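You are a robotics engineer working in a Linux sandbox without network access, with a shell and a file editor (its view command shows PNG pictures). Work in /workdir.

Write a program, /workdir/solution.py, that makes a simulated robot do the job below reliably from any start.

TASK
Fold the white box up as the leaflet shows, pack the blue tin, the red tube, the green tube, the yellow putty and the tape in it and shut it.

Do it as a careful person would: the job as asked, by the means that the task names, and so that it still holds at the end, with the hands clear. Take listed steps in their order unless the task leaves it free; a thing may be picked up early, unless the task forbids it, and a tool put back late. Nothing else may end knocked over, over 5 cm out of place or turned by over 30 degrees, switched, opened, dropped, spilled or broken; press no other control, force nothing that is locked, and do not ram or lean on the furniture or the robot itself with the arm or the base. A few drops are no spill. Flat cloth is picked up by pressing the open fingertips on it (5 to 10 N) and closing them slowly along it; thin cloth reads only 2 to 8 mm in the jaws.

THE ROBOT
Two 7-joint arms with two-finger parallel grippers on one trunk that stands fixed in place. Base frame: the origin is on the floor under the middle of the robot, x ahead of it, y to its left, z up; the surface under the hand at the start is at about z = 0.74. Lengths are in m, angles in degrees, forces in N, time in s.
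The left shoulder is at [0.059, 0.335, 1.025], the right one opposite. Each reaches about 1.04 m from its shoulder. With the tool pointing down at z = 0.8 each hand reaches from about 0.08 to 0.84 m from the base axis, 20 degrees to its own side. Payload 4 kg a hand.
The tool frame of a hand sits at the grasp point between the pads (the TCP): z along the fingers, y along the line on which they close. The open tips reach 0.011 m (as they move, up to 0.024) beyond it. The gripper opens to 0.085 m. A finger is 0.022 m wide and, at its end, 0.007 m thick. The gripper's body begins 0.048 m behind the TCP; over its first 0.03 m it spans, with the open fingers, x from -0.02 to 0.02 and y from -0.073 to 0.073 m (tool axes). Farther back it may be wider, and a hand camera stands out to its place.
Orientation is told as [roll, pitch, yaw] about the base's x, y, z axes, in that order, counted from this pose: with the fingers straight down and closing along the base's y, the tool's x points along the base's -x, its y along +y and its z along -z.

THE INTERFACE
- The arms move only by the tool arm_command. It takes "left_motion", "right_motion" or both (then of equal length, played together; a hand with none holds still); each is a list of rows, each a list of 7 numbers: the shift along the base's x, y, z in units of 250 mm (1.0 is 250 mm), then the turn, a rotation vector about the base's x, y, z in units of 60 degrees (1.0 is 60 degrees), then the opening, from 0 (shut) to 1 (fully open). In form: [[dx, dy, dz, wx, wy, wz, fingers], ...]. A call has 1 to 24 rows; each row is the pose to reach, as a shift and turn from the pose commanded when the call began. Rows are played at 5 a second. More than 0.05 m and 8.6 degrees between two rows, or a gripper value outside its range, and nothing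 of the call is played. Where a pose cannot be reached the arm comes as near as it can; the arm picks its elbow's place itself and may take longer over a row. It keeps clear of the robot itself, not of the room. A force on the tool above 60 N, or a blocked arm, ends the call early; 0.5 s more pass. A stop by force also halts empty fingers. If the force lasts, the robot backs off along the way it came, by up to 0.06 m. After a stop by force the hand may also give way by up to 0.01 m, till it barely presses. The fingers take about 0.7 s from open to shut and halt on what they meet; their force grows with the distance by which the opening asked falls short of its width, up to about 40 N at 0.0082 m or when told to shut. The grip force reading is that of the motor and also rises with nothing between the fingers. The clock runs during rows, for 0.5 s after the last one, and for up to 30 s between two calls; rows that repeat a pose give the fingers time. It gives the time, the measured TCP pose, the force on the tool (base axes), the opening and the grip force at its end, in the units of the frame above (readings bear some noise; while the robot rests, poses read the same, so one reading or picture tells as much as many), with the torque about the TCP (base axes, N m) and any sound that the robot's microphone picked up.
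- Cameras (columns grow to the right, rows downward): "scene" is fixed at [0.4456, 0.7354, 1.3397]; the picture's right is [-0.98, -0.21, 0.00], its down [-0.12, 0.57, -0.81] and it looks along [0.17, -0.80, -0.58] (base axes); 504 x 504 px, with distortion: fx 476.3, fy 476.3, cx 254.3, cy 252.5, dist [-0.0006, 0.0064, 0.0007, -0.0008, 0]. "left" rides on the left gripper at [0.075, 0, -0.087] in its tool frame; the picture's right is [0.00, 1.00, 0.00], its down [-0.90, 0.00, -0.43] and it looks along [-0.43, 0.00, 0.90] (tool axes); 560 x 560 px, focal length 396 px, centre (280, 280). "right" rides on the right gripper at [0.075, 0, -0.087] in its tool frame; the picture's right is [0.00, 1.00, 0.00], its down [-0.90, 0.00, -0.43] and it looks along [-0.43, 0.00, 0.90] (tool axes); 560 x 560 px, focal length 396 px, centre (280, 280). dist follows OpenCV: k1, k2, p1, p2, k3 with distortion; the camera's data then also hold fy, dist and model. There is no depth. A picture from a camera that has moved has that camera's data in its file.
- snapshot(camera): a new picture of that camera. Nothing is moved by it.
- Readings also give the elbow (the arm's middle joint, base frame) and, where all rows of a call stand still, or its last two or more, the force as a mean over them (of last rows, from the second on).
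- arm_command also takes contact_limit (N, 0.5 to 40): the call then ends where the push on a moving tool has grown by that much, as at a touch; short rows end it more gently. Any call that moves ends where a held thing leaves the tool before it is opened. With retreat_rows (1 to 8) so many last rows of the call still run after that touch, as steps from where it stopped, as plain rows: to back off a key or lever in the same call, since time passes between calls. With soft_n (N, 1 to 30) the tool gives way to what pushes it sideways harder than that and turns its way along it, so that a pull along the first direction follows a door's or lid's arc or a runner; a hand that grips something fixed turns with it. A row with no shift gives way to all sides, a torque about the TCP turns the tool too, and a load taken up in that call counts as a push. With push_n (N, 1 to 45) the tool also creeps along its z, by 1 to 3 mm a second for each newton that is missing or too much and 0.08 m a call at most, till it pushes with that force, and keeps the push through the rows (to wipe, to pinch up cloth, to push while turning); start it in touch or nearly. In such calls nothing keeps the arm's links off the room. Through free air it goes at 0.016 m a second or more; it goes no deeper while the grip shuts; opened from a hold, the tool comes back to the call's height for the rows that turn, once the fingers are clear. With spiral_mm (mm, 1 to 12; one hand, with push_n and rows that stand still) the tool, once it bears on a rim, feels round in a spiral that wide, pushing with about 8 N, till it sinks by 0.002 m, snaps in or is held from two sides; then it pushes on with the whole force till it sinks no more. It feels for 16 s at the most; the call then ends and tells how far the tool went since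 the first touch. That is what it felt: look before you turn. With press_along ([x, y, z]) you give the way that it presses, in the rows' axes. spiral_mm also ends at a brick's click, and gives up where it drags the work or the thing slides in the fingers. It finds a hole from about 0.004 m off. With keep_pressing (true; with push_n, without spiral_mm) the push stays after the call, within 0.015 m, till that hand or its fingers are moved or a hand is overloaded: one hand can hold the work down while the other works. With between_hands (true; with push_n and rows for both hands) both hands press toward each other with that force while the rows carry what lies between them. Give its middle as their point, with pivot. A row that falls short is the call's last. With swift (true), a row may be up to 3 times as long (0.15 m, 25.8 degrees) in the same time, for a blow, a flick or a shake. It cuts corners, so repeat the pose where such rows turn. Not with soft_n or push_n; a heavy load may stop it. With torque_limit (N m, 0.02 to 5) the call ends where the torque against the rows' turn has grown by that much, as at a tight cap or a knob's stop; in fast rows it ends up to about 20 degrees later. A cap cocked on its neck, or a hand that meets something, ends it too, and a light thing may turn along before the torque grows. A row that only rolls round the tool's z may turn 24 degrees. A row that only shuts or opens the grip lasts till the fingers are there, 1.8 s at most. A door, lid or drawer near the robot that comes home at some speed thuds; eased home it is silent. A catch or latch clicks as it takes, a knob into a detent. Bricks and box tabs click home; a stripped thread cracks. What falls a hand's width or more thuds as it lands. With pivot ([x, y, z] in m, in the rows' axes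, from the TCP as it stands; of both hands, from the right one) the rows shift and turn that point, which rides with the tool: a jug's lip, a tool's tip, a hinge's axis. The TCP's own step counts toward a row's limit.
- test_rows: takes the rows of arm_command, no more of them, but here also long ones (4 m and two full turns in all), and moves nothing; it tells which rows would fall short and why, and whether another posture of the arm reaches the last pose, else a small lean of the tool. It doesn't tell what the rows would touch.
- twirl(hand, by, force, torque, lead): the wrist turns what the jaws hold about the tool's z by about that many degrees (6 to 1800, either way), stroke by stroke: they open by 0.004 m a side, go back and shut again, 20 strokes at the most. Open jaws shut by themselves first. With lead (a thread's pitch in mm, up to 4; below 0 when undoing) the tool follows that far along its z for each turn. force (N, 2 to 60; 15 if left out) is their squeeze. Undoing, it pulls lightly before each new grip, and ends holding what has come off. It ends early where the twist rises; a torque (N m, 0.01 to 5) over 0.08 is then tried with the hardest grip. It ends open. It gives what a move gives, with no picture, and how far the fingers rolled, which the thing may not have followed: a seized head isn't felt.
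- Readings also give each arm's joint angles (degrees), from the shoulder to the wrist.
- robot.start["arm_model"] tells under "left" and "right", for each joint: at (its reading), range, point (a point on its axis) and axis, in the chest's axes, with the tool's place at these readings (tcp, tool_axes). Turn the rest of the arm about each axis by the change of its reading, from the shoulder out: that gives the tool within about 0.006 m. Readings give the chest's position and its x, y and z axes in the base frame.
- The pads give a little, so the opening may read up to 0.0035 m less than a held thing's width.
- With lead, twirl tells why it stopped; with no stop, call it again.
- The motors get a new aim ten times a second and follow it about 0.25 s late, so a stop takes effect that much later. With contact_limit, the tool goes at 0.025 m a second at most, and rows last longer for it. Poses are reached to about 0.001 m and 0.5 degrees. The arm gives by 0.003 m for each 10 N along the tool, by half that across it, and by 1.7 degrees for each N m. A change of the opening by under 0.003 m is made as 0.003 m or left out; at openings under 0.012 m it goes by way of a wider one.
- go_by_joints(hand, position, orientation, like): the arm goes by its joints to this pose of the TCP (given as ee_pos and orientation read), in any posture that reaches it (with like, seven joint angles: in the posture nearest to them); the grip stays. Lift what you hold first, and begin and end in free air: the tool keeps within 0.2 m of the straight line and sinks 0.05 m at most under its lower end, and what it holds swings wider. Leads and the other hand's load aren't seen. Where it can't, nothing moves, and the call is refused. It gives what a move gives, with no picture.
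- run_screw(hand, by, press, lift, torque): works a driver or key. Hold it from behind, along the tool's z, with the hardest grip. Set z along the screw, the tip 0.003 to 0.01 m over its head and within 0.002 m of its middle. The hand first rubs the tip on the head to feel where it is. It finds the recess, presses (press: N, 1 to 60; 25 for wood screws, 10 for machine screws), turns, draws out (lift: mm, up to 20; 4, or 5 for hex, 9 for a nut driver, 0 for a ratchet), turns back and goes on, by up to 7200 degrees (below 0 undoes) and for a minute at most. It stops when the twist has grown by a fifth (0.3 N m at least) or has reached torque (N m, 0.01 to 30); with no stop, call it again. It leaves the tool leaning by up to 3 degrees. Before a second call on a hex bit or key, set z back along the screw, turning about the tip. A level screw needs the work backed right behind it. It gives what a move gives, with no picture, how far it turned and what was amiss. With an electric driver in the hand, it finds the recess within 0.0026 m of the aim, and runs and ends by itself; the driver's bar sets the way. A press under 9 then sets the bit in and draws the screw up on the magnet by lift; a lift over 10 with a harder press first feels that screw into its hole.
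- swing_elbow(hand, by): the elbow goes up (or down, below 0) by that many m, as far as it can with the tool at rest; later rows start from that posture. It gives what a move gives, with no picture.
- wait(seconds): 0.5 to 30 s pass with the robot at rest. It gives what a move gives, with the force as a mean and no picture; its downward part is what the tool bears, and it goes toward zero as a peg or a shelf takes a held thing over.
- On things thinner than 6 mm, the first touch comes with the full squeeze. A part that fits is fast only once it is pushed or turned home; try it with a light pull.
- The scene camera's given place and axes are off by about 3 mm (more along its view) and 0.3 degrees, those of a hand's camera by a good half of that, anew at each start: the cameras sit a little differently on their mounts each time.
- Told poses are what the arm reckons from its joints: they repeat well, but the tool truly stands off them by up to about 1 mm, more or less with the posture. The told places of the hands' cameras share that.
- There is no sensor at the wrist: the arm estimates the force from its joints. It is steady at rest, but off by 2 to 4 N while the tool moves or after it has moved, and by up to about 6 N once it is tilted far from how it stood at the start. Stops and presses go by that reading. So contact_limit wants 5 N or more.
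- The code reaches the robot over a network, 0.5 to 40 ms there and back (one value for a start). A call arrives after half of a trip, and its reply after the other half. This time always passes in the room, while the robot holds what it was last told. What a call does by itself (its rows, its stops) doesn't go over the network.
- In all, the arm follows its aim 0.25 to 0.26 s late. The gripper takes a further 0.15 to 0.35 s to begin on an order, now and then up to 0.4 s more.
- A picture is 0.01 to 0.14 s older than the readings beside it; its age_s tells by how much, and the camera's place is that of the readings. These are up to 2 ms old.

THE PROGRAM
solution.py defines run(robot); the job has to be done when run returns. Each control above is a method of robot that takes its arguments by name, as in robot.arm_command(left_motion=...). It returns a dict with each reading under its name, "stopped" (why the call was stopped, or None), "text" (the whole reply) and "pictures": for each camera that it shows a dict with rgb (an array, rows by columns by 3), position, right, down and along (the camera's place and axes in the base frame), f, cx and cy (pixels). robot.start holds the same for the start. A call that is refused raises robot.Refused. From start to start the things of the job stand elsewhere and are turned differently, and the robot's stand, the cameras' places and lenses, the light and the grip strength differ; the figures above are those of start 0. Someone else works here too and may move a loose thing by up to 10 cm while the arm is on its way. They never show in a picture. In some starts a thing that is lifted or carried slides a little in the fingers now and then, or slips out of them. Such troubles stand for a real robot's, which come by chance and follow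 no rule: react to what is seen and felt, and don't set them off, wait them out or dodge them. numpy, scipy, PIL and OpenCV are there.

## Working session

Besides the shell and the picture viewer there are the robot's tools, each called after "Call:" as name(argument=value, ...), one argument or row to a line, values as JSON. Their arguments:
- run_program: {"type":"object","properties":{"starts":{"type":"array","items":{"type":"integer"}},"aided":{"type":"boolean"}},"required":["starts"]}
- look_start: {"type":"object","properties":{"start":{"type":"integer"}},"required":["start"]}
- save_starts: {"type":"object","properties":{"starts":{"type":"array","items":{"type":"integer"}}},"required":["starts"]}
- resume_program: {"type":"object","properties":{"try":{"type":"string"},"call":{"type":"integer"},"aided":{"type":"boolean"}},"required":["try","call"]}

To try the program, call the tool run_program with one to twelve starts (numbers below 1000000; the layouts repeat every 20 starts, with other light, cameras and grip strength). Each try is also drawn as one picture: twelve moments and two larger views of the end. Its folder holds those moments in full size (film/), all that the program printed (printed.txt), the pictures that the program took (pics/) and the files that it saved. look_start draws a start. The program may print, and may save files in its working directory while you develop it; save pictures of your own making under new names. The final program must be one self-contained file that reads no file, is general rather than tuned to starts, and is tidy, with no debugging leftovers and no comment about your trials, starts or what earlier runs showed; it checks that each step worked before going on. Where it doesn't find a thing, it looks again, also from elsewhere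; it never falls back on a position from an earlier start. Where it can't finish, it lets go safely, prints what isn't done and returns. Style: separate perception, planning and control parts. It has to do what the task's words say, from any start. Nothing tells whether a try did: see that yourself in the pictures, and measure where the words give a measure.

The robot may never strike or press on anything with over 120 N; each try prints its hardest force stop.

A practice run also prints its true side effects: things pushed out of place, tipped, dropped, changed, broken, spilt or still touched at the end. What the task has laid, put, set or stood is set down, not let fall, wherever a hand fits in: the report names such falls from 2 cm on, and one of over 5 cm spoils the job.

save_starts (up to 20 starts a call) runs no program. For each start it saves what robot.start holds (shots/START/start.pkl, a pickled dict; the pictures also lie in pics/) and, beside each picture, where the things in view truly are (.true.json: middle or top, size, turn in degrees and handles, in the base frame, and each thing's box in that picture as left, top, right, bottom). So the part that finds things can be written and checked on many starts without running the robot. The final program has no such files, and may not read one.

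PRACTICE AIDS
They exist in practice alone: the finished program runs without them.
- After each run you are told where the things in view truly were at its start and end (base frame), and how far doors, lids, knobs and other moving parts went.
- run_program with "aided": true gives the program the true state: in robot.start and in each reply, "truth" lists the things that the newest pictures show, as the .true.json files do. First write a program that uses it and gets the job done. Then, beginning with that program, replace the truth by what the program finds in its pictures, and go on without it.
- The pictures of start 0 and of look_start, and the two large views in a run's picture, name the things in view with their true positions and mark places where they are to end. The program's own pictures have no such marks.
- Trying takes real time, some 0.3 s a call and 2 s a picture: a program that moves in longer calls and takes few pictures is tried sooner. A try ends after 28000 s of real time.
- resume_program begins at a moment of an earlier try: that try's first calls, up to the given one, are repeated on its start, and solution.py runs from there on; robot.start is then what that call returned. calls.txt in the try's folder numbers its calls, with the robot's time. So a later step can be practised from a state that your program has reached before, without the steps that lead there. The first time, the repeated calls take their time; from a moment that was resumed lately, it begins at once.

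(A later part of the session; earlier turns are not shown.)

View /workdir/tmp/m.png

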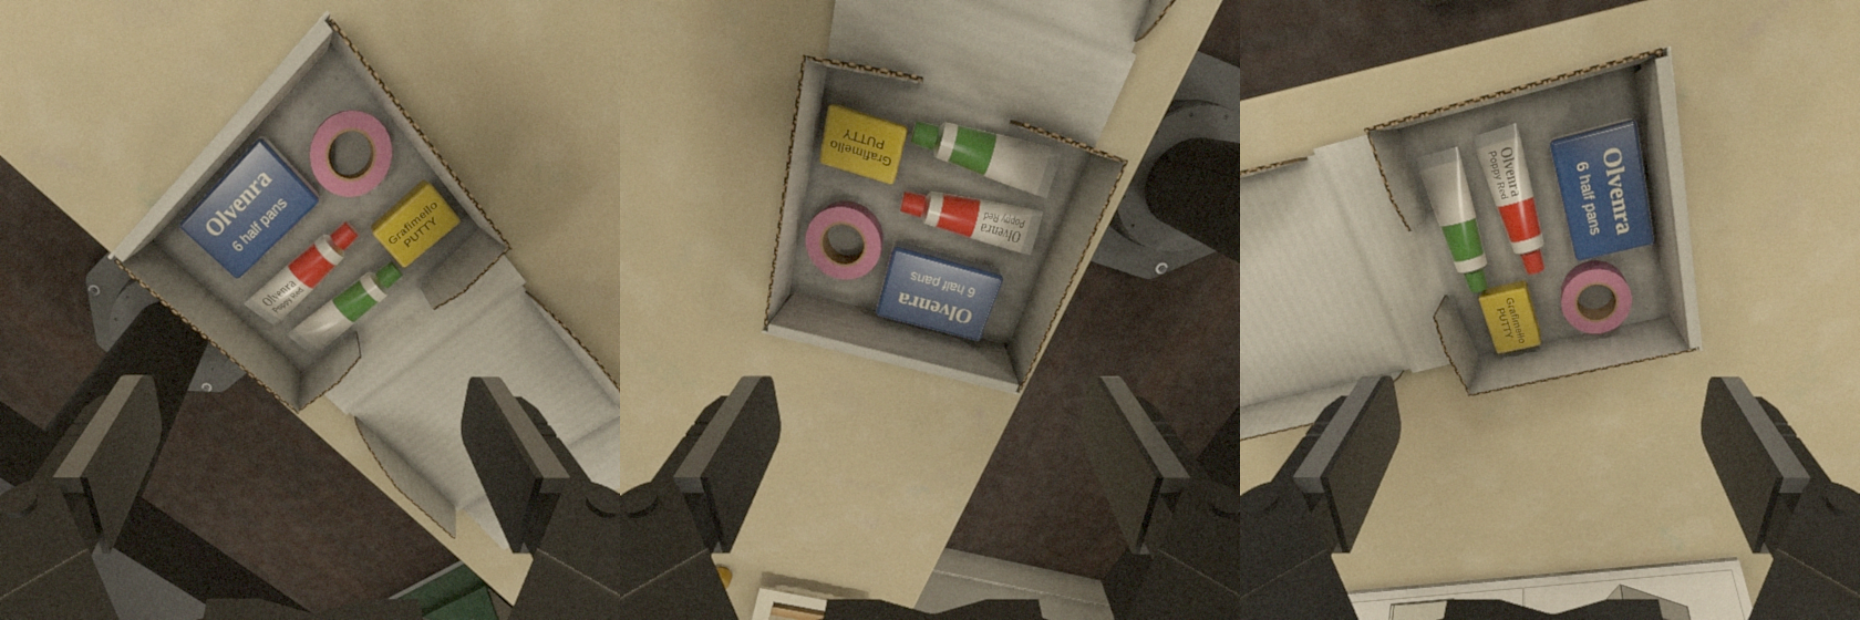

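```bash
cd /workdir && wc -l src/*.py && cat src/00_head.py src/10_geometry.py
```

```text
   15 src/00_head.py
  267 src/10_geometry.py
  379 src/20_perception.py
  469 src/30_planning.py
  165 src/40_control.py
  623 src/50_job.py
 1918 total
"""Fold the white box, pack five things in it and shut it."""
import copy
import re
from contextlib import suppress
from functools import partial
from itertools import compress, islice, product
from typing import Callable, NamedTuple

import cv2
import numpy as np
from scipy.optimize import least_squares
from scipy.spatial.distance import cdist
from scipy.spatial.transform import Rotation


# ======================================================================================
# Geometry.  Lengths are in mm and angles in degrees; z is the height over the table.
# ======================================================================================

TABLE_Z = 740.0
CARD = 1.5
HANDS = ('left', 'right')
UP = np.array([0.0, 0.0, 1.0])
FULL_OPENING = 85.0
TIP_REACH = 24.0
WRIST_BACK = 333.5
SIDE = {'left': 1, 'right': -1}
AWAY = {'left': 180.0, 'right': -180.0}
OTHER = {'left': 'right', 'right': 'left'}


def unit(vector):
    vector = np.asarray(vector, float)
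    return vector / np.linalg.norm(vector)


def turn(axis, angle):
    return cv2.Rodrigues(unit(axis) * np.radians(angle))[0]


def heading(angle):
    return np.array([np.cos(np.radians(angle)), np.sin(np.radians(angle))])


def wrapped(angle, period=360.0):
    return (angle + period / 2) % period - period / 2


class Pose(NamedTuple):
    """A hand: the place of its shut fingertips, its yaw, the way its body leans, its opening."""
    x: float
    y: float
    z: float
    yaw: float = 0.0
    lean_x: float = 0.0
    lean_y: float = 0.0
    opening: float = 0.0

    @property
    def tip(self):
        return np.array(self[:3])

    @property
    def axes(self):
        lean = Rotation.from_rotvec([-self.lean_y, self.lean_x, 0.0], degrees=True).as_matrix()
        return lean @ turn(UP, self.yaw) @ np.diag([-1.0, 1.0, -1.0])

    def at(self, tip):
        return Pose(*tip, *self[3:])

    def shifted(self, shift):
        return self.at(self.tip + shift)

    def raised(self, z):
        return self._replace(z=z)

    def opened(self, opening):
        return self._replace(opening=opening)


def tip_setback(opening):
    """How far the fingertips draw back as the jaws open."""
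    return 56.9 - np.sqrt(57.15 ** 2 - (opening / 2 - 5.7) ** 2)


FINGER = [(0.0, s) for s in range(0, 40, 2)] + [(4.5, 0.0)] + [(11.5, s) for s in range(6, 40, 2)]
KNUCKLE = [(11.5 + 1.3 * s, 38.0 + s) for s in range(3, 16, 3)]
HAND = np.array([(x, y, -72) for x in (-20, 0, 20) for y in range(-72, 73, 18)]
                + [(*heading(angle) * 44, -s) for angle in range(0, 360, 24) for s in (76, 120, 160)]
                + [(x, y, -98) for x in range(-65, 98, 18) for y in (-25, -8, 8, 25)])


def finger_points(pose, section=FINGER, edges=(-11.0, 11.0)):
    """Points on the edges of both fingers, measured from the pose's tip."""
    setback = tip_setback(pose.opening)
    local = [(x, side * (pose.opening / 2 + y), -s - setback) for y, s in section for x in edges for side in (-1, 1)]
    return np.array(local) @ pose.axes.T


def jaw_points(pose):
    """Points all over the fingers, their knuckles and the gap between their tips, in the room."""
    gap = [(-y, 0.0) for y in np.arange(6, pose.opening / 2 + 3, 6)]
    return finger_points(pose, gap + FINGER + KNUCKLE, np.linspace(-11, 11, 5)) + pose.tip


def hand_points(pose):
    """Points on the palm, the wrist and the camera, in the room."""
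    return HAND @ pose.axes.T + pose.tip


class Panel(NamedTuple):
    """A stiff piece of the blank, in the flat blank's own frame (u across, v toward the lid)."""
    parent: str
    hinge: tuple
    outward: tuple
    outline: list


def _strip(v0, v1, half0, half1=None):
    half1 = half1 or half0
    return [(-half0, v0), (half0, v0), (half1, v1), (-half1, v1)]


def _panels():
    panels = {
        'base': Panel('', (0, 0), (0, 0), _strip(-75.7, 75.8, 81.2)),
        'front wall': Panel('base', (0, -75.7), (0, -1), _strip(-75.7, -124.1, 82.0)),
        'wall top': Panel('front wall', (0, -124.1), (0, -1), _strip(-124.1, -130.0, 80.0)),
        'inner wall': Panel('wall top', (0, -130.0), (0, -1), _strip(-130.0, -178.0, 78.5, 76.0)),
        'back wall': Panel('base', (0, 75.8), (0, 1), _strip(75.8, 124.3, 82.0)),
        'lid': Panel('back wall', (0, 124.3), (0, 1), _strip(124.3, 266.6, 77.1)),
        'flap': Panel('lid', (0, 266.6), (0, 1), _strip(266.6, 307.0, 71.0, 61.0)),
    }
    for name, s in (('near', 1), ('far', -1)):
        def sided(points):
            return [(s * u, v) for u, v in points]
        panels[name + ' side'] = Panel('base', (s * 81.2, 0), (s, 0), sided(
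            [(81.2, -72.7), (130, -72.7), (130, 72.7), (81.2, 72.7)]))
        panels[name + ' front ear'] = Panel(name + ' side', (s * 106, -72.7), (0, -1), sided(
            [(83.5, -72.7), (128, -72.7), (128, -113.7), (118, -132.7), (83.5, -132.7)]))
        panels[name + ' back ear'] = Panel(name + ' side', (s * 106, 72.7), (0, 1), sided(
            [(83.5, 72.7), (128, 72.7), (128, 108), (118, 127), (83.5, 127)]))
        panels[name + ' wing'] = Panel('lid', (s * 77.1, 195), (s, 0), sided(
            [(77.1, 130), (89, 134), (102, 146), (112, 161), (118, 174), (118, 244), (77.1, 259.5)]))
    return panels


PANELS = _panels()


class Box:
    """Where the box lies and how far each of its creases is folded."""

    def __init__(self, x, y, yaw, folds=None):
        self.x, self.y, self.yaw = x, y, yaw
        self.folds = {name: 0.0 for name in PANELS if name != 'base'} | (folds or {})
        self._frames = {'base': (turn(UP, yaw), np.array([x, y, CARD / 2]))}

    def folded(self, folds):
        return Box(self.x, self.y, self.yaw, self.folds | folds)

    def frame(self, name='base'):
        """Rotation and shift that take a panel's flat (u, v, 0) to its place in the room."""
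        if name not in self._frames:
            panel = PANELS[name]
            rotation, shift = self.frame(panel.parent)
            hinge = np.array([*panel.hinge, 0.0])
            fold = turn([panel.outward[1], -panel.outward[0], 0.0], self.folds[name])
            self._frames[name] = rotation @ fold, shift + rotation @ (hinge - fold @ hinge)
        return self._frames[name]

    def point(self, u, v, name='base'):
        rotation, shift = self.frame(name)
        return rotation @ [u, v, 0.0] + shift

    def outline(self, name):
        rotation, shift = self.frame(name)
        return np.array(PANELS[name].outline) @ rotation[:, :2].T + shift

    def footprint(self, names=PANELS):
        return [self.outline(name)[:, :2] for name in names]

    def way(self, u, v):
        return turn(UP, self.yaw) @ [u, v, 0.0]

    def local(self, points):
        return (np.asarray(points) - [self.x, self.y, 0.0]) @ turn(UP, self.yaw)

    def pose(self, u, v, z, yaw=0.0, lean=(0.0, 0.0), opening=0.0):
        """A hand's pose in the box's frame; at yaw 0 the jaws close along v."""
        x, y, _ = self.point(u, v)
        return Pose(x, y, z, yaw + wrapped(self.yaw - 180), *self.way(*lean)[:2], opening)


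def _block(length, width, height):
    return np.array([(x * (length / 2 - a), y * (width / 2 - b), height / 2 + z * (height / 2 - c))
                     for x in (-1, 1) for y in (-1, 1) for z in (-1, 1) for a, b, c in 2.0 - 2.0 * np.eye(3)])


def _ring(diameter, height):
    return np.array([(*heading(angle) * diameter / 2, z) for angle in range(0, 360, 15) for z in (0, height)])


def _tube_colours():
    """The cap and the upper half of the band of a tube that lies with its cap toward +x."""
    sections = [(43.5, 5.5, 11, 5.5, 360), (17, 10.5, 9.8, 8, 181), (-1, 11, 8.4, 8, 181)]
    return np.array([(x, wide * cos, z + high * sin)
                     for x, wide, z, high, arc in sections for cos, sin in map(heading, range(0, arc, 30))])


class Kind(NamedTuple):
    """A thing to pack: its size, the turn that leaves it the same, its coloured part, and that colour against the table's."""
    length: float
    width: float
    height: float
    period: float
    shape: np.ndarray
    yellow: tuple
    red: tuple


THINGS = {
    'blue tin': Kind(74, 50, 18, 180, _block(74, 50, 18), (-3.0, -0.33), (-1.0, -0.05)),
    'red tube': Kind(88, 28, 20, 360, _tube_colours(), (0.1, 3.0), (0.55, 3.0)),
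    'green tube': Kind(88, 28, 20, 360, _tube_colours(), (-0.1, 1.0), (-2.0, -0.24)),
    'yellow putty': Kind(44, 32, 17, 180, _block(44, 32, 17), (0.42, 3.0), (-0.05, 0.17)),
    'tape': Kind(46, 46, 18, 1, _ring(46, 18), (-0.45, 0.03), (0.19, 0.75)),
}


class Thing(NamedTuple):
    """How a thing lies: the middle of its underside, its yaw, and the tilt of one that has fallen."""
    name: str
    x: float
    y: float
    yaw: float
    z: float = 0.0
    pitch: float = 0.0
    roll: float = 0.0

    @property
    def kind(self):
        return THINGS[self.name]

    @property
    def flat(self):
        return self.pitch == self.roll == 0

    @property
    def axes(self):
        return Rotation.from_euler('xyz', [self.roll, self.pitch, self.yaw], degrees=True).as_matrix()

    @property
    def spans(self):
        """What the jaws span along the thing and across it."""
        return self.kind.length, 21.0 if 'tube' in self.name else self.kind.width

    @property
    def handle(self):
        """The point at which the fingers take hold."""
        return self.placed(np.array([16.0 if 'tube' in self.name else 0.0, 0.0, self.kind.height / 2]))

    def placed(self, points):
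        return points @ self.axes.T + [self.x, self.y, self.z]

    def body(self, margin=0.0):
        """Points all through the thing, made wider by the margin."""
        x, y, z = np.mgrid[-1:1:15j, -1:1:9j, -1:1:4j].reshape(3, -1)
        if self.name == 'tape':
            x, y = np.array([x, y]) / np.maximum(np.hypot(x, y), 1)
        if 'tube' in self.name:
            y, z = y * np.interp(x, (-1, 0, 0.7, 0.8), (1, 0.8, 0.8, 0.4)), z * np.interp(x, (-1, 0.7, 0.8), (0.1, 1, 0.5))
        length, width, height = self.kind[:3]
        return self.placed(np.c_[x * (length / 2 + margin), y * (width / 2 + margin), (z + 1) * height / 2])

    def footprint(self):
        return cv2.convexHull(self.body()[:, :2].astype(np.float32))[:, 0]

    def distance(self, other):
        return np.hypot(self.x - other.x, self.y - other.y)
```

```bash
cd /workdir && cat src/50_job.py | head -420
```

```text
# ======================================================================================
# The job.  It is written for a lid that lies to the robot's right; else it is mirrored.
# ======================================================================================

OVER, OVER_LID, LOOKING = 75.0, 170.0, 260.0
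HOLD_FORCE = 24.0


class Bench:
    """What is known of the table, the ways to find it out, and the small moves over it."""

    def __init__(self, robot):
        self.arms = Arms(robot)
        self.eyes = Eyes(self.arms)
        self.box = None
        self.edge = None
        self.ground = None
        self.things = {}

    @property
    def flat_stand(self):
        return Box(self.edge + 92, 15, 180)

    @property
    def tray_stand(self):
        return Box(max(self.edge + 108, 378), 85, 180)

    def lift(self, z=OVER, hands=HANDS):
        aim = self.arms.aim
        low = [hand for hand in hands if aim[hand].z < z - 1]
        if any(aim[hand].z < OVER for hand in low):
            self.arms.move(STEADY, **{hand: reaching(hand, aim[hand].raised(min(z, max(aim[hand].z, OVER))), 712) for hand in low})
        if low and z > OVER:
            self.arms.move(**{hand: reaching(hand, aim[hand].raised(z)) for hand in low})

    def hover(self, z=OVER, **poses):
        """Up to height z, then across to over the poses.  The elbows are kept up, clear of the joints' ends."""
        self.lift(min(z, OVER_LID), list(poses))
        self.arms.move(**{hand: reaching(hand, pose.raised(z)) for hand, pose in poses.items()})
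        for hand in poses:
            self.arms.raise_elbow(hand)

    def lean_over_edge(self, hand, pose, z):
        """Leans a hand toward the robot in stages, with the elbow kept up and so away from the trunk."""
        for share in (0.3, 0.7, 1.0):
            self.hover(z, **{hand: pose._replace(lean_x=pose.lean_x * share)})

    def hold(self, hand, u, v, lean):
        pose = self.box.pose(u, v, 0, AWAY[hand], lean)
        self.hover(**{hand: pose})
        self.arms.press(hand, pose, HOLD_FORCE)

    def regroup(self, station):
        """Takes both arms, whatever their posture, to a station."""
        for hand in HANDS:
            self.arms.untwist(hand, station.pose(hand))

    def views_from(self, station):
        self.hover(station.z, **{hand: station.pose(hand) for hand in HANDS})
        return self.eyes.views()

    def views_of_box(self, folds=None, turned=False):
        self.hover(LOOKING, **viewpoints(self.box.folded(folds or {}), turned))
        return self.eyes.views()

    def survey(self):
        """Finds the table's edge, the blank, the things and the free ground, and the cameras' errors."""
        self.regroup(STATIONS[0])
        views = []
        for count, station in enumerate(STATIONS, 1):
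            views += self.views_from(station)
            if count < 2:
                continue
            self.box, _, share = fit_box(views, rough_box(views, Box(500, 0, 0), range(0, 360, 5)))
            if share > 0.4 and table_edge(views[2::4] + views[3::4]) and all(find_thing(views, name) for name in THINGS):
                break
        else:
            raise Trouble('the blank, the edge of the table or one of the things is not to be seen')
        if abs(wrapped(self.box.yaw)) < 90:
            self.arms.mirror()
            self.box = Box(self.box.x, -self.box.y, 180 - self.box.yaw)
            views = [view.mirrored() for view in views]
        views += self.views_of_box(turned=True)
        self.regroup(STATIONS[1])
        views += self.views_of_box()
        self.box, self.eyes.mounts, _ = fit_box(views, self.box, HANDS)
        views = [view.remounted(self.eyes.mounts[view.camera]) for view in views]
        self.edge = self.eyes.edge = table_edge([view for view in views if view.axes[1, 0] < 0])
        self.things = {name: find_thing(views, name) or self.search(name) for name in THINGS}
        self.ground = taken_ground(views, self.box, self.things.values())

    def look(self, folds=None):
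        """Finds the box anew, with as much of the new folds as it shows, and any loose thing in sight."""
        for station in STATIONS:
            views = self.views_of_box(folds)
            box = find_box(views, self.box, folds or {})
            if box:
                self.box = box
                for name, thing in self.things.items():
                    self.things[name] = thing.flat and find_thing(views, name, thing.z) or thing
                return
            self.box = rough_box(views + self.views_from(station), self.box, range(90, 270, 5))
        raise Trouble('the box is not to be seen')

    def look_after_knock(self, folds=None):
        """As look, but the open lid may have been pressed lower."""
        back = self.box.folds['back wall']
        if 8 < back < 40:
            self.box, folds = self.box.folded({'back wall': 8}), {'back wall': 32} | (folds or {})
        self.look(folds)

    def make_way(self, hand):
        """Takes the other hand to its own side."""
        aside = Pose(self.edge + 110, -470 * SIDE[hand], OVER_LID, -AWAY[hand], opening=FULL_OPENING)
        if self.arms.aim[OTHER[hand]] != aside:
            self.hover(OVER_LID, **{OTHER[hand]: aside})

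    def views_round(self, x, y):
        hand = 'left' if y > 0 else 'right'
        self.make_way(hand)
        views = []
        for pose in viewpoints_round(hand, x, y):
            self.hover(OVER_LID, **{hand: pose})
            views.append(self.eyes.view(hand))
        return views

    def search(self, name):
        """Looks for a thing round the box, then all over the table."""
        views = []
        for station in [None] + STATIONS:
            views += self.views_from(station) if station else self.views_of_box()
            thing = find_thing(views[-2:], name) or find_fallen(views, name, self.box)
            if thing:
                return thing
        raise Trouble(f'the {name} is not to be seen')

    def examine(self, name):
        """Looks at a thing from three sides to learn how it lies; if it is not there, searches for it."""
        for _ in range(3):
            last = self.things[name]
            views = self.views_round(*last.handle[:2])
            thing = find_fallen(views, name, self.box) or find_thing(views, name)
            self.things[name] = thing or self.search(name)
            if thing and thing.distance(last) < 45:
                return

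    def let_go(self):
        """Sets down what a hand holds, and takes the hands off the work."""
        arms, hand = self.arms, self.arms.carrying
        arms.carrying = None
        if hand and arms.width(hand) > arms.aim[hand].opening + 5:
            arms.feel(hand, arms.aim[hand].raised(4), 8)
        arms.move(SLOW, **{hand: [pose.opened(min(arms.width(hand) + 12, FULL_OPENING))] * 3 for hand, pose in arms.aim.items()})
        for hand in HANDS:
            with suppress(Trouble):
                self.lift(LOOKING, [hand])

    def start_afresh(self, folds=None):
        self.let_go()
        self.regroup(STATIONS[1])
        self.look_after_knock(folds)


class Carrying(Bench):
    """Picking and placing."""

    def __init__(self, robot):
        super().__init__(robot)
        self.not_set_down = set()

    @property
    def zone(self):
        return work_zone(self.box, self.flat_stand, self.tray_stand)

    def relief_round(self, name):
        return Relief(self.ground, self.box, [thing for thing in self.things.values() if thing.name != name])

    def parking_plan(self, name):
        thing, relief = self.things[name], self.relief_round(name)
        places = parking_places(thing, relief, self.zone, self.edge)
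        turns = (0, 90, 180, 270) if name == 'yellow putty' else (0, 180)
        return plan_carry(thing, places, turns, True, relief) if thing.flat else plan_righting(thing, places, relief)

    def packing_plan(self, name):
        return plan_packing(self.things[name], self.relief_round(name), self.box) if self.things[name].flat else None

    def look_closely(self, hand, pose, name):
        """Finds a thing from over the pose; if glare or a wall hides part of it, from other sides."""
        self.arms.move(**{hand: [reaching(hand, pose.raised(100).opened(FULL_OPENING))] * 2})
        thing = find_thing([self.eyes.view(hand)], name, self.things[name].z)
        if thing:
            self.things[name] = thing
        else:
            self.examine(name)

    def approach(self, name, planner):
        """Gives a plan that holds for the thing as it is seen from close by, or None."""
        for _ in range(5):
            carry = planner(name)
            if not carry:
                return None
            hand, pose = carry.hand, carry.start.opened(FULL_OPENING)
            self.make_way(hand)
            self.hover(OVER_LID, **{hand: pose})
            if not carry.thing.flat:
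                return carry
            self.look_closely(hand, pose, name)
            carry = refined(carry, self.things[name])
            if carry:
                self.make_way(hand)
                return carry
        raise Trouble(f'the {name} does not stay where it was seen')

    def pick(self, carry):
        arms, hand = self.arms, carry.hand
        pose, width = widened(carry.start, carry.gap), carry.start.opening
        backs = ((arms.aim[hand].z - pose.z) / -pose.axes[2, 2], 60, 28)
        above = [reaching(hand, pose.shifted(-pose.axes[:, 2] * back), 712) for back in backs]
        arms.move(**{hand: above})
        if arms.feel(hand, pose, 10) > 4:
            raise Trouble(f'the fingers did not get past the {carry.thing.name}')
        arms.jaws(hand, width - 12)
        if abs(arms.width(hand) - width) > 6:
            raise Trouble(f'the {carry.thing.name} is not in the jaws')
        arms.carrying = hand
        self.not_set_down.add(carry.thing.name)

    def set_down(self, carry):
        arms, hand, name = self.arms, carry.hand, carry.thing.name
        width, squeeze = arms.width(hand), arms.aim[hand].opening
        path = [pose.opened(squeeze) for pose in carry_path(carry, self.relief_round(name), self.box)]
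        arms.move(STEADY, **{hand: path[0]})
        arms.move(25.0, **{hand: path})
        if arms.width(hand) < width - 5:
            raise Trouble(f'the {name} slipped out')
        short = arms.feel(hand, carry.end.shifted(-UP * 0.5).opened(squeeze), 8)
        arms.carrying = None
        arms.jaws(hand, min(arms.width(hand) + 6, FULL_OPENING))
        self.not_set_down.discard(name)
        self.things[name] = carry.goal._replace(z=carry.goal.z + (short if short > 9 else 0.0))
        self.lift(OVER, [hand])

    def carry(self, name, planner):
        """Tries to take a thing where the planner wants it, and sees where it is then.  False if it cannot be taken."""
        carry = self.approach(name, planner)
        if not carry:
            return False
        hand = carry.hand
        try:
            self.pick(carry)
            self.set_down(carry)
        except Trouble:
            taken = bool(self.arms.carrying)
            self.things[name] = Thing(name, *self.arms.aim[hand][:2], 0.0)
            self.start_afresh()
            self.examine(name)
            return taken or self.things[name].distance(carry.thing) > 10
        self.look_closely(hand, Pose(*carry.end[:4]), name)
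        return True

    def rake(self, name):
        """Draws a thing that the jaws cannot take into the open, with the shut fingers bearing on it.  False if it cannot."""
        arms, thing = self.arms, self.things[name]
        plan = plan_rake(thing, self.relief_round(name))
        if not plan:
            return False
        hand, start, end = plan
        self.make_way(hand)
        self.hover(OVER_LID, **{hand: start})
        arms.move(**{hand: start.shifted(UP * 15)})
        arms.feel(hand, start.raised(max(start.z - 15, 8)), 6)
        arms.move(SLOW, **{hand: [pose.raised(arms.aim[hand].z - 2) for pose in (start, end, end)]})
        self.things[name] = Thing(name, end.x, end.y, 0.0)
        self.look_after_knock()
        self.examine(name)
        return True

    def clear_zone(self):
        """Moves the things out of the way that lie where the box is to be folded."""
        for _ in range(4 * len(THINGS)):
            zone = self.zone
            names = [name for name, thing in self.things.items() if lies_in(thing, zone)]
            if not any(self.carry(name, self.parking_plan) for name in names):
                return


class Folding(Carrying):
    """The folds."""

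    def slide_to_edge(self):
        """Slides the blank until its near side overhangs the table's edge."""
        stand = self.flat_stand
        for _ in range(9):
            self.clear_zone()
            box = self.box
            goal = Box(stand.x, np.clip(box.y, stand.y - 8, stand.y + 8), stand.yaw)
            if abs(box.y - stand.y) < 22 and all(abs(box.point(0, v)[0] - goal.x) < 7 for v in (-100, 200)):
                return
            stage, plan = plan_slide(box, goal)
            self.hover(**{hand: path[0] for hand, (_, path) in plan.items()})
            for hand, (surface, path) in plan.items():
                self.arms.press(hand, path[0], 8 if surface else 4, surface)
            self.arms.move(STEADY, **{hand: [pose.raised(self.arms.aim[hand].z) for pose in path]
                                      for hand, (_, path) in plan.items()})
            self.arms.move(SLOW, **{hand: self.arms.aim[hand].shifted(stage.way(0 if surface else -4, 0) + UP * 4)
                                    for hand, (surface, _) in plan.items()})
            self.box = stage
            self.look()
        raise Trouble('the blank does not come to the edge of the table')

    def crease(self, box, hand, name, place, depth, posture, top, dwell, first=0.0, floor=1.5, back=70.0):
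        """Pushes a panel round its crease to the top angle, holds it there and lets it come back."""
        arms = self.arms
        posture = box.pose(0, 0, 0, *posture)
        path = fold_path(box, name, place, posture, depth, first, top, floor)
        start = outside(box, name, path[0])
        if floor < 0:
            self.lean_over_edge(hand, start, OVER)
        else:
            self.hover(**{hand: start})
        arms.move(STEADY, **{hand: [start, start] + path + [path[-1]] * 2})
        arms.wait(dwell)
        arms.move(STEADY, **{hand: fold_path(box, name, place, posture, depth, top, back, floor)})
        self.lift(hands=[hand])

    def tip_up(self, holder, hold, lifter, grip, name, angle):
        """Holds a flap down and lifts the rest of the blank by its overhanging edge."""
        box, arms = self.box, self.arms
        posture = box.pose(0, 0, 0, AWAY[lifter], lean_under(box))
        path = tip_path(box, name, grip, posture, steps(-2, angle, 3))
        start = path[0].shifted(box.way(14, 0))
        self.hover(**{holder: hold, lifter: start._replace(lean_x=0.0)})
        self.lean_over_edge(lifter, start, 45)
        arms.press(holder, hold, HOLD_FORCE)
        arms.move(STEADY, **{lifter: [start, start] + path + [path[-1]] * 2})
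        arms.wait(8)
        middle = len(path) // 2
        arms.move(STEADY, **{lifter: path[:middle:-1]})
        eased = np.linspace(arms.aim[holder].z, CARD + 4, middle + 1)
        arms.move(STEADY, **{lifter: path[middle::-1], holder: [arms.aim[holder].raised(z) for z in eased]})
        arms.move(STEADY, **{lifter: start, holder: arms.aim[holder].shifted(UP * 15)})

    def scoop(self, box, hand, name, end, depth, top):
        """Pushes a low edge up and round with the pad of the leaning hand's outer finger.  Gives the path."""
        outward = PANELS[name].outward
        posture = box.pose(0, 0, 0, AWAY[hand], (0, 33 * outward[1]), 44)
        path = fold_path(box, name, PANELS[name].hinge, posture, depth, 0, top, end=end, scoop=True)
        start = path[0].shifted(box.way(*outward) * 12)
        self.hover(**{hand: start})
        self.arms.move(STEADY, **{hand: [start, start] + path + path[-1:]})
        return path

    # ---- A flat edge gives the fingers no hold: these steps bend four creases so that the edges stand off the table.

    def loosen_wing(self):
        self.slide_to_edge()
        self.hover(left=self.box.pose(130, 45, 0, 180), right=self.box.pose(-10, 225, 0, -180, (-25, 12)))
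        self.hold('right', -10, 225, (-25, 12))
        self.crease(self.box, 'left', 'near wing', (77.1, 198), 9, (180, (20, 0)), 62, 5, first=-8, floor=-40, back=10)
        self.hover(left=self.box.pose(130, 45, 0, 180, (15, 0)))

    def loosen_far_side(self):
        self.slide_to_edge()
        self.tip_up('right', self.box.pose(-98, 126, 0, -180, (2, 0), FULL_OPENING), 'left', 45, 'far side', 58)

    def loosen_flap(self):
        self.slide_to_edge()
        self.tip_up('right', self.box.pose(0, 277, 0, -180, (-10, 0)), 'left', 45, 'flap', 55)

    def loosen_inner_wall(self):
        self.slide_to_edge()
        self.tip_up('left', self.box.pose(0, -141, 0, 180, (-10, 0)), 'right', 30, 'inner wall', 58)

    # ---- the leaflet's steps

    def fold_sides(self):
        self.slide_to_edge()
        self.hover(left=self.box.pose(-12, -50, 0, 180, (-22, -12)), right=self.box.pose(130, 120, 0, -180))
        self.hold('left', -12, -50, (-22, -12))
        self.crease(self.box, 'right', 'near side', (81.2, 10), 10, (-180, lean_under(self.box)), 147, 30, first=-8, floor=-40)
        self.hover(left=self.box.pose(5, -40, 0, 180, (0, -22)), right=self.box.pose(40, 120, 0, -180, (0, 15)))
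        self.hold('left', 5, -40, (0, -22))
        self.crease(self.box, 'right', 'far side', (-81.2, 40), 10, (-180, (-6, 18)), 147, 30)

    def sweep_ear(self, hand, name, sign, lean, first=-12, top=145):
        self.crease(self.box, hand, name, (sign * 96, np.sign(lean) * 72.7), 16, (AWAY[hand], (-2, lean)), top, 8, first)

    def fold_ears(self):
        self.hover(left=self.box.pose(5, -40, 0, 180, (0, -22)), right=self.box.pose(-100, 160, 0, -180))
        self.hold('left', 5, -40, (0, -22))
        for side, sign in (('far', -1), ('near', 1)):
            self.sweep_ear('right', side + ' back ear', sign, 5)
        self.hover(left=self.box.pose(0, -120, 0, 180, (-10, -8)), right=self.box.pose(0, 30, 0, -180, (-5, 33)))
        self.hold('right', 0, 30, (-5, 33))
        for side, sign in (('far', -1), ('near', 1)):
            self.sweep_ear('left', side + ' front ear', sign, -3)

    def roll_front(self):
        """Raises the front wall and bends its top and the inner wall over."""
        box, arms = self.box, self.arms
        self.hover(left=box.pose(0, -180, 0, 180, (0, -33), 44), right=box.pose(0, 30, 0, -180, (-5, 33)))
        self.hold('right', 0, 30, (-5, 33))
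        self.scoop(box, 'left', 'front wall', 'inner wall', 14, 40)
        stations = [(30, 40, -33, 40), (60, 45, -33, 30), (80, 50, -30, 24), (80, 70, -25, 20), (82, 95, -20, 0),
                    (84, 120, -10, 0), (84, 140, 0, 0), (84, 155, 5, 0)]
        for pair in zip(stations, stations[1:]):
            arms.move(STEADY, left=roll_path(box, pair, 11))
        arms.wait(5)
        arms.move(STEADY, left=roll_path(box, [stations[-1], (80, 120, -10, 0), (70, 100, -15, 0), (55, 80, -20, 0)], 11))
        self.lift(115, ['left'])

    def tuck_front(self):
        """Pinches the inner wall down against the front wall."""
        box, arms = self.box, self.arms
        rise = [behind_front(box, front) for front in steps(40, 90)]
        start = rise[0].shifted(box.way(0, -16))
        self.hover(115, left=start, right=box.pose(0, 30, 0, -180, (-5, 33)))
        self.hold('right', 0, 30, (-5, 33))
        arms.move(STEADY, left=[start] + rise + rise[-1:])
        stations = [(92, -8, -33), (110, -14, -20), (130, -20, -5), (160, -22, 0), (178, -22, 0)]
```

```bash
cd /workdir && sed -n 420,630p src/50_job.py
```

```text
        stations = [(92, -8, -33), (110, -14, -20), (130, -20, -5), (160, -22, 0), (178, -22, 0)]
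        arms.move(3.0, left=tuck_path(box, stations[:1], 15))
        for pair in zip(stations, stations[1:]):
            path = tuck_path(box, pair, 15)
            arms.move(STEADY, left=path + path[-1:])
        arms.wait(1)
        if arms.width('left') > 13:
            raise Trouble('the inner wall did not go down')
        self.seat_tabs()

    def seat_tabs(self):
        """Presses on the pinched wall's top while the pinch is eased, until its tabs click into their slots."""
        box, arms = self.box, self.arms
        pinch = arms.aim['left'].opened(0)
        loose = pinch.opened(12.5).shifted(box.way(0, 1.5) + UP * 2)
        way = [box.pose(30, 45, 0, -180), box.pose(52, -20, 0, -180, (14, 0)), box.pose(52, -70, 0, -180, (20, -2))]
        try:
            for pose in way:
                self.hover(right=pose)
            arms.heard = ''
            arms.move(SLOW, left=[loose] * 4)
            for z in (38, 37, 36, 35):
                arms.move(3.0, right=[way[-1].raised(z)] * 2)
                arms.move(SLOW, left=[pinch] * 4)
                arms.move(SLOW, left=[loose] * 4)
                if 'click' in arms.heard:
                    break
        finally:
            self.hover(right=way[1])
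            self.hover(right=box.pose(0, 160, 0, -180))
            arms.jaws('left', 70)

    @property
    def tray_in_place(self):
        return all(np.linalg.norm(self.box.point(0, v) - self.tray_stand.point(0, v)) < 20 for v in (-70, 200))

    def shift_tray(self):
        """Takes the tray by its front wall to where the hands have room all round the lid."""
        arms, goal = self.arms, self.tray_stand
        self.make_way('left')
        grip = self.box.pose(-42, -72.8, 24, 180, (-22, 0), 25)
        self.hover(left=grip)
        arms.move(STEADY, left=[grip] + [grip.opened(0)] * 3)
        arms.move(STEADY, left=goal.pose(-42, -72.8, 24, 180, (-22, 0), 0))
        arms.jaws('left', 25)
        self.box = Box(goal.x, goal.y, goal.yaw, self.box.folds)
        self.look()
        if not self.tray_in_place:
            raise Trouble('the tray did not come along')

    def square_back_ears(self):
        """An ear that has sprung back jams the back wall.  The sides now bear a firmer fold of the ears."""
        for side, sign in (('far', -1), ('near', 1)):
            self.hover(left=self.box.pose(-20 * sign, 10, 0, 180, (-6 * sign, -22)), right=self.box.pose(45 * sign, 130, 0, -180))
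            self.hold('left', -20 * sign, 10, (-6 * sign, -22))
            self.sweep_ear('right', side + ' back ear', sign, 13, 65, 153)

    def fold_back(self):
        self.square_back_ears()
        self.hover(left=self.box.pose(0, 10, 0, 180, (0, -22)), right=self.box.pose(0, 320, 0, -180, (0, 33), 44))
        self.hold('left', 0, 10, (0, -22))
        path = self.scoop(self.box, 'right', 'back wall', 'flap', 18, 103)
        way_back = path[:len(path) // 3:-3]
        self.arms.move(STEADY, right=way_back + [way_back[-1].shifted(self.box.way(0, 40))])
        self.lift(hands=['left'])

    def fold_lid_flaps(self):
        """Presses the lid back down to the table and folds its wings and its flap."""
        box, arms = self.box, self.arms
        hold = box.pose(0, 138, 0, 180, (-3, -24))
        path = [hold.at(box.folded({'back wall': back, 'lid': 0}).point(0, 140, 'lid') + UP * 6) for back in steps(75, 0)]
        self.hover(left=path[0])
        arms.move(STEADY, left=path)
        arms.press('left', hold, HOLD_FORCE)
        box = box.folded({'back wall': 0, 'lid': 0})
        self.crease(box, 'right', 'near wing', (77.1, 210), 9, (-180, (0, 9)), 148, 15)
        self.crease(box, 'right', 'far wing', (-77.1, 225), 9, (-180, (-4, 18)), 143, 15)
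        way = self.scoop(box, 'right', 'flap', 'flap', 10, 105)
        arms.move(STEADY, right=way[:len(way) // 3:-1])
        self.hover(right=box.pose(0, 340, 0, -180, (0, 20)))
        arms.move(STEADY, left=path[::-1] + [box.pose(0, 45, z, 180, (0, 10)) for z in (60, 6)])

    def shut_lid(self):
        box, arms = self.box, self.arms
        stop = against(box, 'front wall', 0, -105, box.pose(0, 0, 0, 270, (0, -35)))
        stations = [(12, 0, 122, 38), (50, 0, 120, 35), (90, 0, 105, 32), (90, 15, 90, 30), (90, 32, 70, 28),
                    (90, 45, 58, 28), (90, 60, 55, 26)]
        path = [behind_lid(box, *row) for row in between(stations, 5)]
        low = path[0].raised(2.5 - finger_points(path[0])[:, 2].min())
        ready = {'left': stop.shifted(box.way(0, -20)), 'right': low.shifted(box.way(0, 60))}
        self.hover(OVER_LID, **ready)
        arms.move(left=ready['left'], right=ready['right'].raised(25))
        arms.move(STEADY, left=stop, right=[ready['right'], low, path[0]])
        arms.move(STEADY, right=path)
        arms.move(STEADY, right=[pad_at(path[-1].opened(opening), box.way(0, -1), path[-1].tip)
                                 for opening in steps(0, 68, 5)] + [astride_hinge(box, 61)] * 2)
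        start, away = on_flap(box, 64, 36, 22), stop.shifted(box.way(0, -45))
        arms.move(STEADY, left=[away, away.raised(start.z + 10), start.shifted(UP * 10), start])
        arms.move(STEADY, right=[astride_hinge(box, 65)] * 2)
        arms.move(SLOW, left=[on_flap(box, 65, flap, 22) for flap in (*steps(40, 108), 108)])
        for lid, flap in ((70, 107), (74, 105), (78, 102)):
            arms.move(SLOW, left=[on_flap(box, lid, flap, 22)] * 2, right=[astride_hinge(box, lid)] * 2)
        arms.move(SLOW, left=arms.aim['left'].shifted(box.way(0, -20) + UP * 10))
        for lid in (84, 88, 90):
            arms.move(SLOW, right=[astride_hinge(box, lid)] * 2)
        arms.move(STEADY, right=arms.aim['right'].shifted(box.way(0, 6) + UP * 4))


class Packing(Folding):
    """Filling the tray."""

    def pack(self, name):
        """Puts a thing in its place.  One that has fallen into the box is taken up again and set down, if it can be."""
        for _ in range(10):
            if not self.tray_in_place:
                self.shift_tray()
            if clear_of_lid(self.things[name], self.box) and name not in self.not_set_down:
                return
            if not (self.carry(name, self.packing_plan) or self.carry(name, self.parking_plan) or self.rake(name)):
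                break
        self.not_set_down.discard(name)
        if not lies_in_box(self.things[name], self.box):
            raise Trouble(f'the {name} is not in the box')

    def check_packing(self):
        for fits in (clear_of_lid, clear_of_lid, lies_in_box, lies_in_box):
            self.look()
            if not self.tray_in_place:
                self.shift_tray()
            views = self.views_round(self.box.x, self.box.y)
            self.things = {name: find_fallen(views, name, self.box) or thing for name, thing in self.things.items()}
            astray = [name for name, thing in self.things.items() if not fits(thing, self.box)]
            if not astray:
                return
            for name in astray:
                self.pack(name)
        raise Trouble('the things do not stay in the box')


class Stage(NamedTuple):
    """A step, the angles at which it leaves the creases, how far short they may be, and the folds it hides."""
    title: str
    action: Callable
    folds: dict = {}
    slack: float = 15.0
    hidden: tuple = ()


class Job(Packing):
    """The steps in their order, each one checked and, if need be, done again."""

    def attempt(self, stage):
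        for _ in range(3):
            try:
                stage.action()
                if stage.folds:
                    self.look(stage.folds)
                short = [name for name, angle in stage.folds.items()
                         if self.box.folds[name] < angle - stage.slack and name not in stage.hidden]
                if not short:
                    return
                trouble = Trouble('not folded far enough: ' + ', '.join(short))
            except Trouble as error:
                trouble = error
                self.start_afresh(stage.folds)
        raise trouble

    def stages(self):
        sides = ['near side', 'far side']
        front_ears, back_ears = ['near front ear', 'far front ear'], ['near back ear', 'far back ear']
        front = ['front wall', 'wall top', 'inner wall']
        return [
            Stage('bend the near wing', self.loosen_wing, {'near wing': 34}),
            Stage('bend the far side', self.loosen_far_side, {'far side': 23, 'far wing': 22}),
            Stage('bend the flap', self.loosen_flap, {'flap': 17}, 10),
            Stage('bend the inner wall', self.loosen_inner_wall, {'inner wall': 17}, 10),
            Stage('fold the sides up', self.fold_sides, dict.fromkeys(sides, 86) | dict.fromkeys(front_ears + back_ears, -6)),
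            Stage('fold the ears in', self.fold_ears, dict.fromkeys(sides + front_ears + back_ears, 83), 25),
            Stage('raise the front wall', self.roll_front, dict(zip(front, (50, 24, 67))), 20),
            Stage('tuck the front wall in', self.tuck_front, dict.fromkeys(front + sides + front_ears, 90), 10),
            Stage('make room for the tray', self.clear_zone),
            Stage('move the tray', self.shift_tray),
            Stage('fold the back wall', self.fold_back, dict.fromkeys(back_ears, 89) | {'back wall': 35}),
            Stage('fold the wings and the flap', self.fold_lid_flaps, {'back wall': 32, 'near wing': 88, 'far wing': 87, 'flap': 54}),
            *(Stage(f'pack the {name}', partial(self.pack, name)) for name in THINGS),
            Stage('see that all is packed', self.check_packing),
            Stage('shut the lid', self.shut_lid, {'back wall': 88, 'lid': 92, 'flap': 88}, 7, ('flap',)),
        ]


def run(robot):
    job = Job(robot)
    to_do = job.stages()
    try:
        job.survey()
        while to_do:
            job.attempt(to_do[0])
            del to_do[0]
    except Exception as trouble:
        with suppress(Trouble):
            job.let_go()
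        print(f'Stopped: {trouble}.  Not done:', ', '.join(stage.title for stage in to_do))
    else:
        print('The box is folded, packed and shut.')
```

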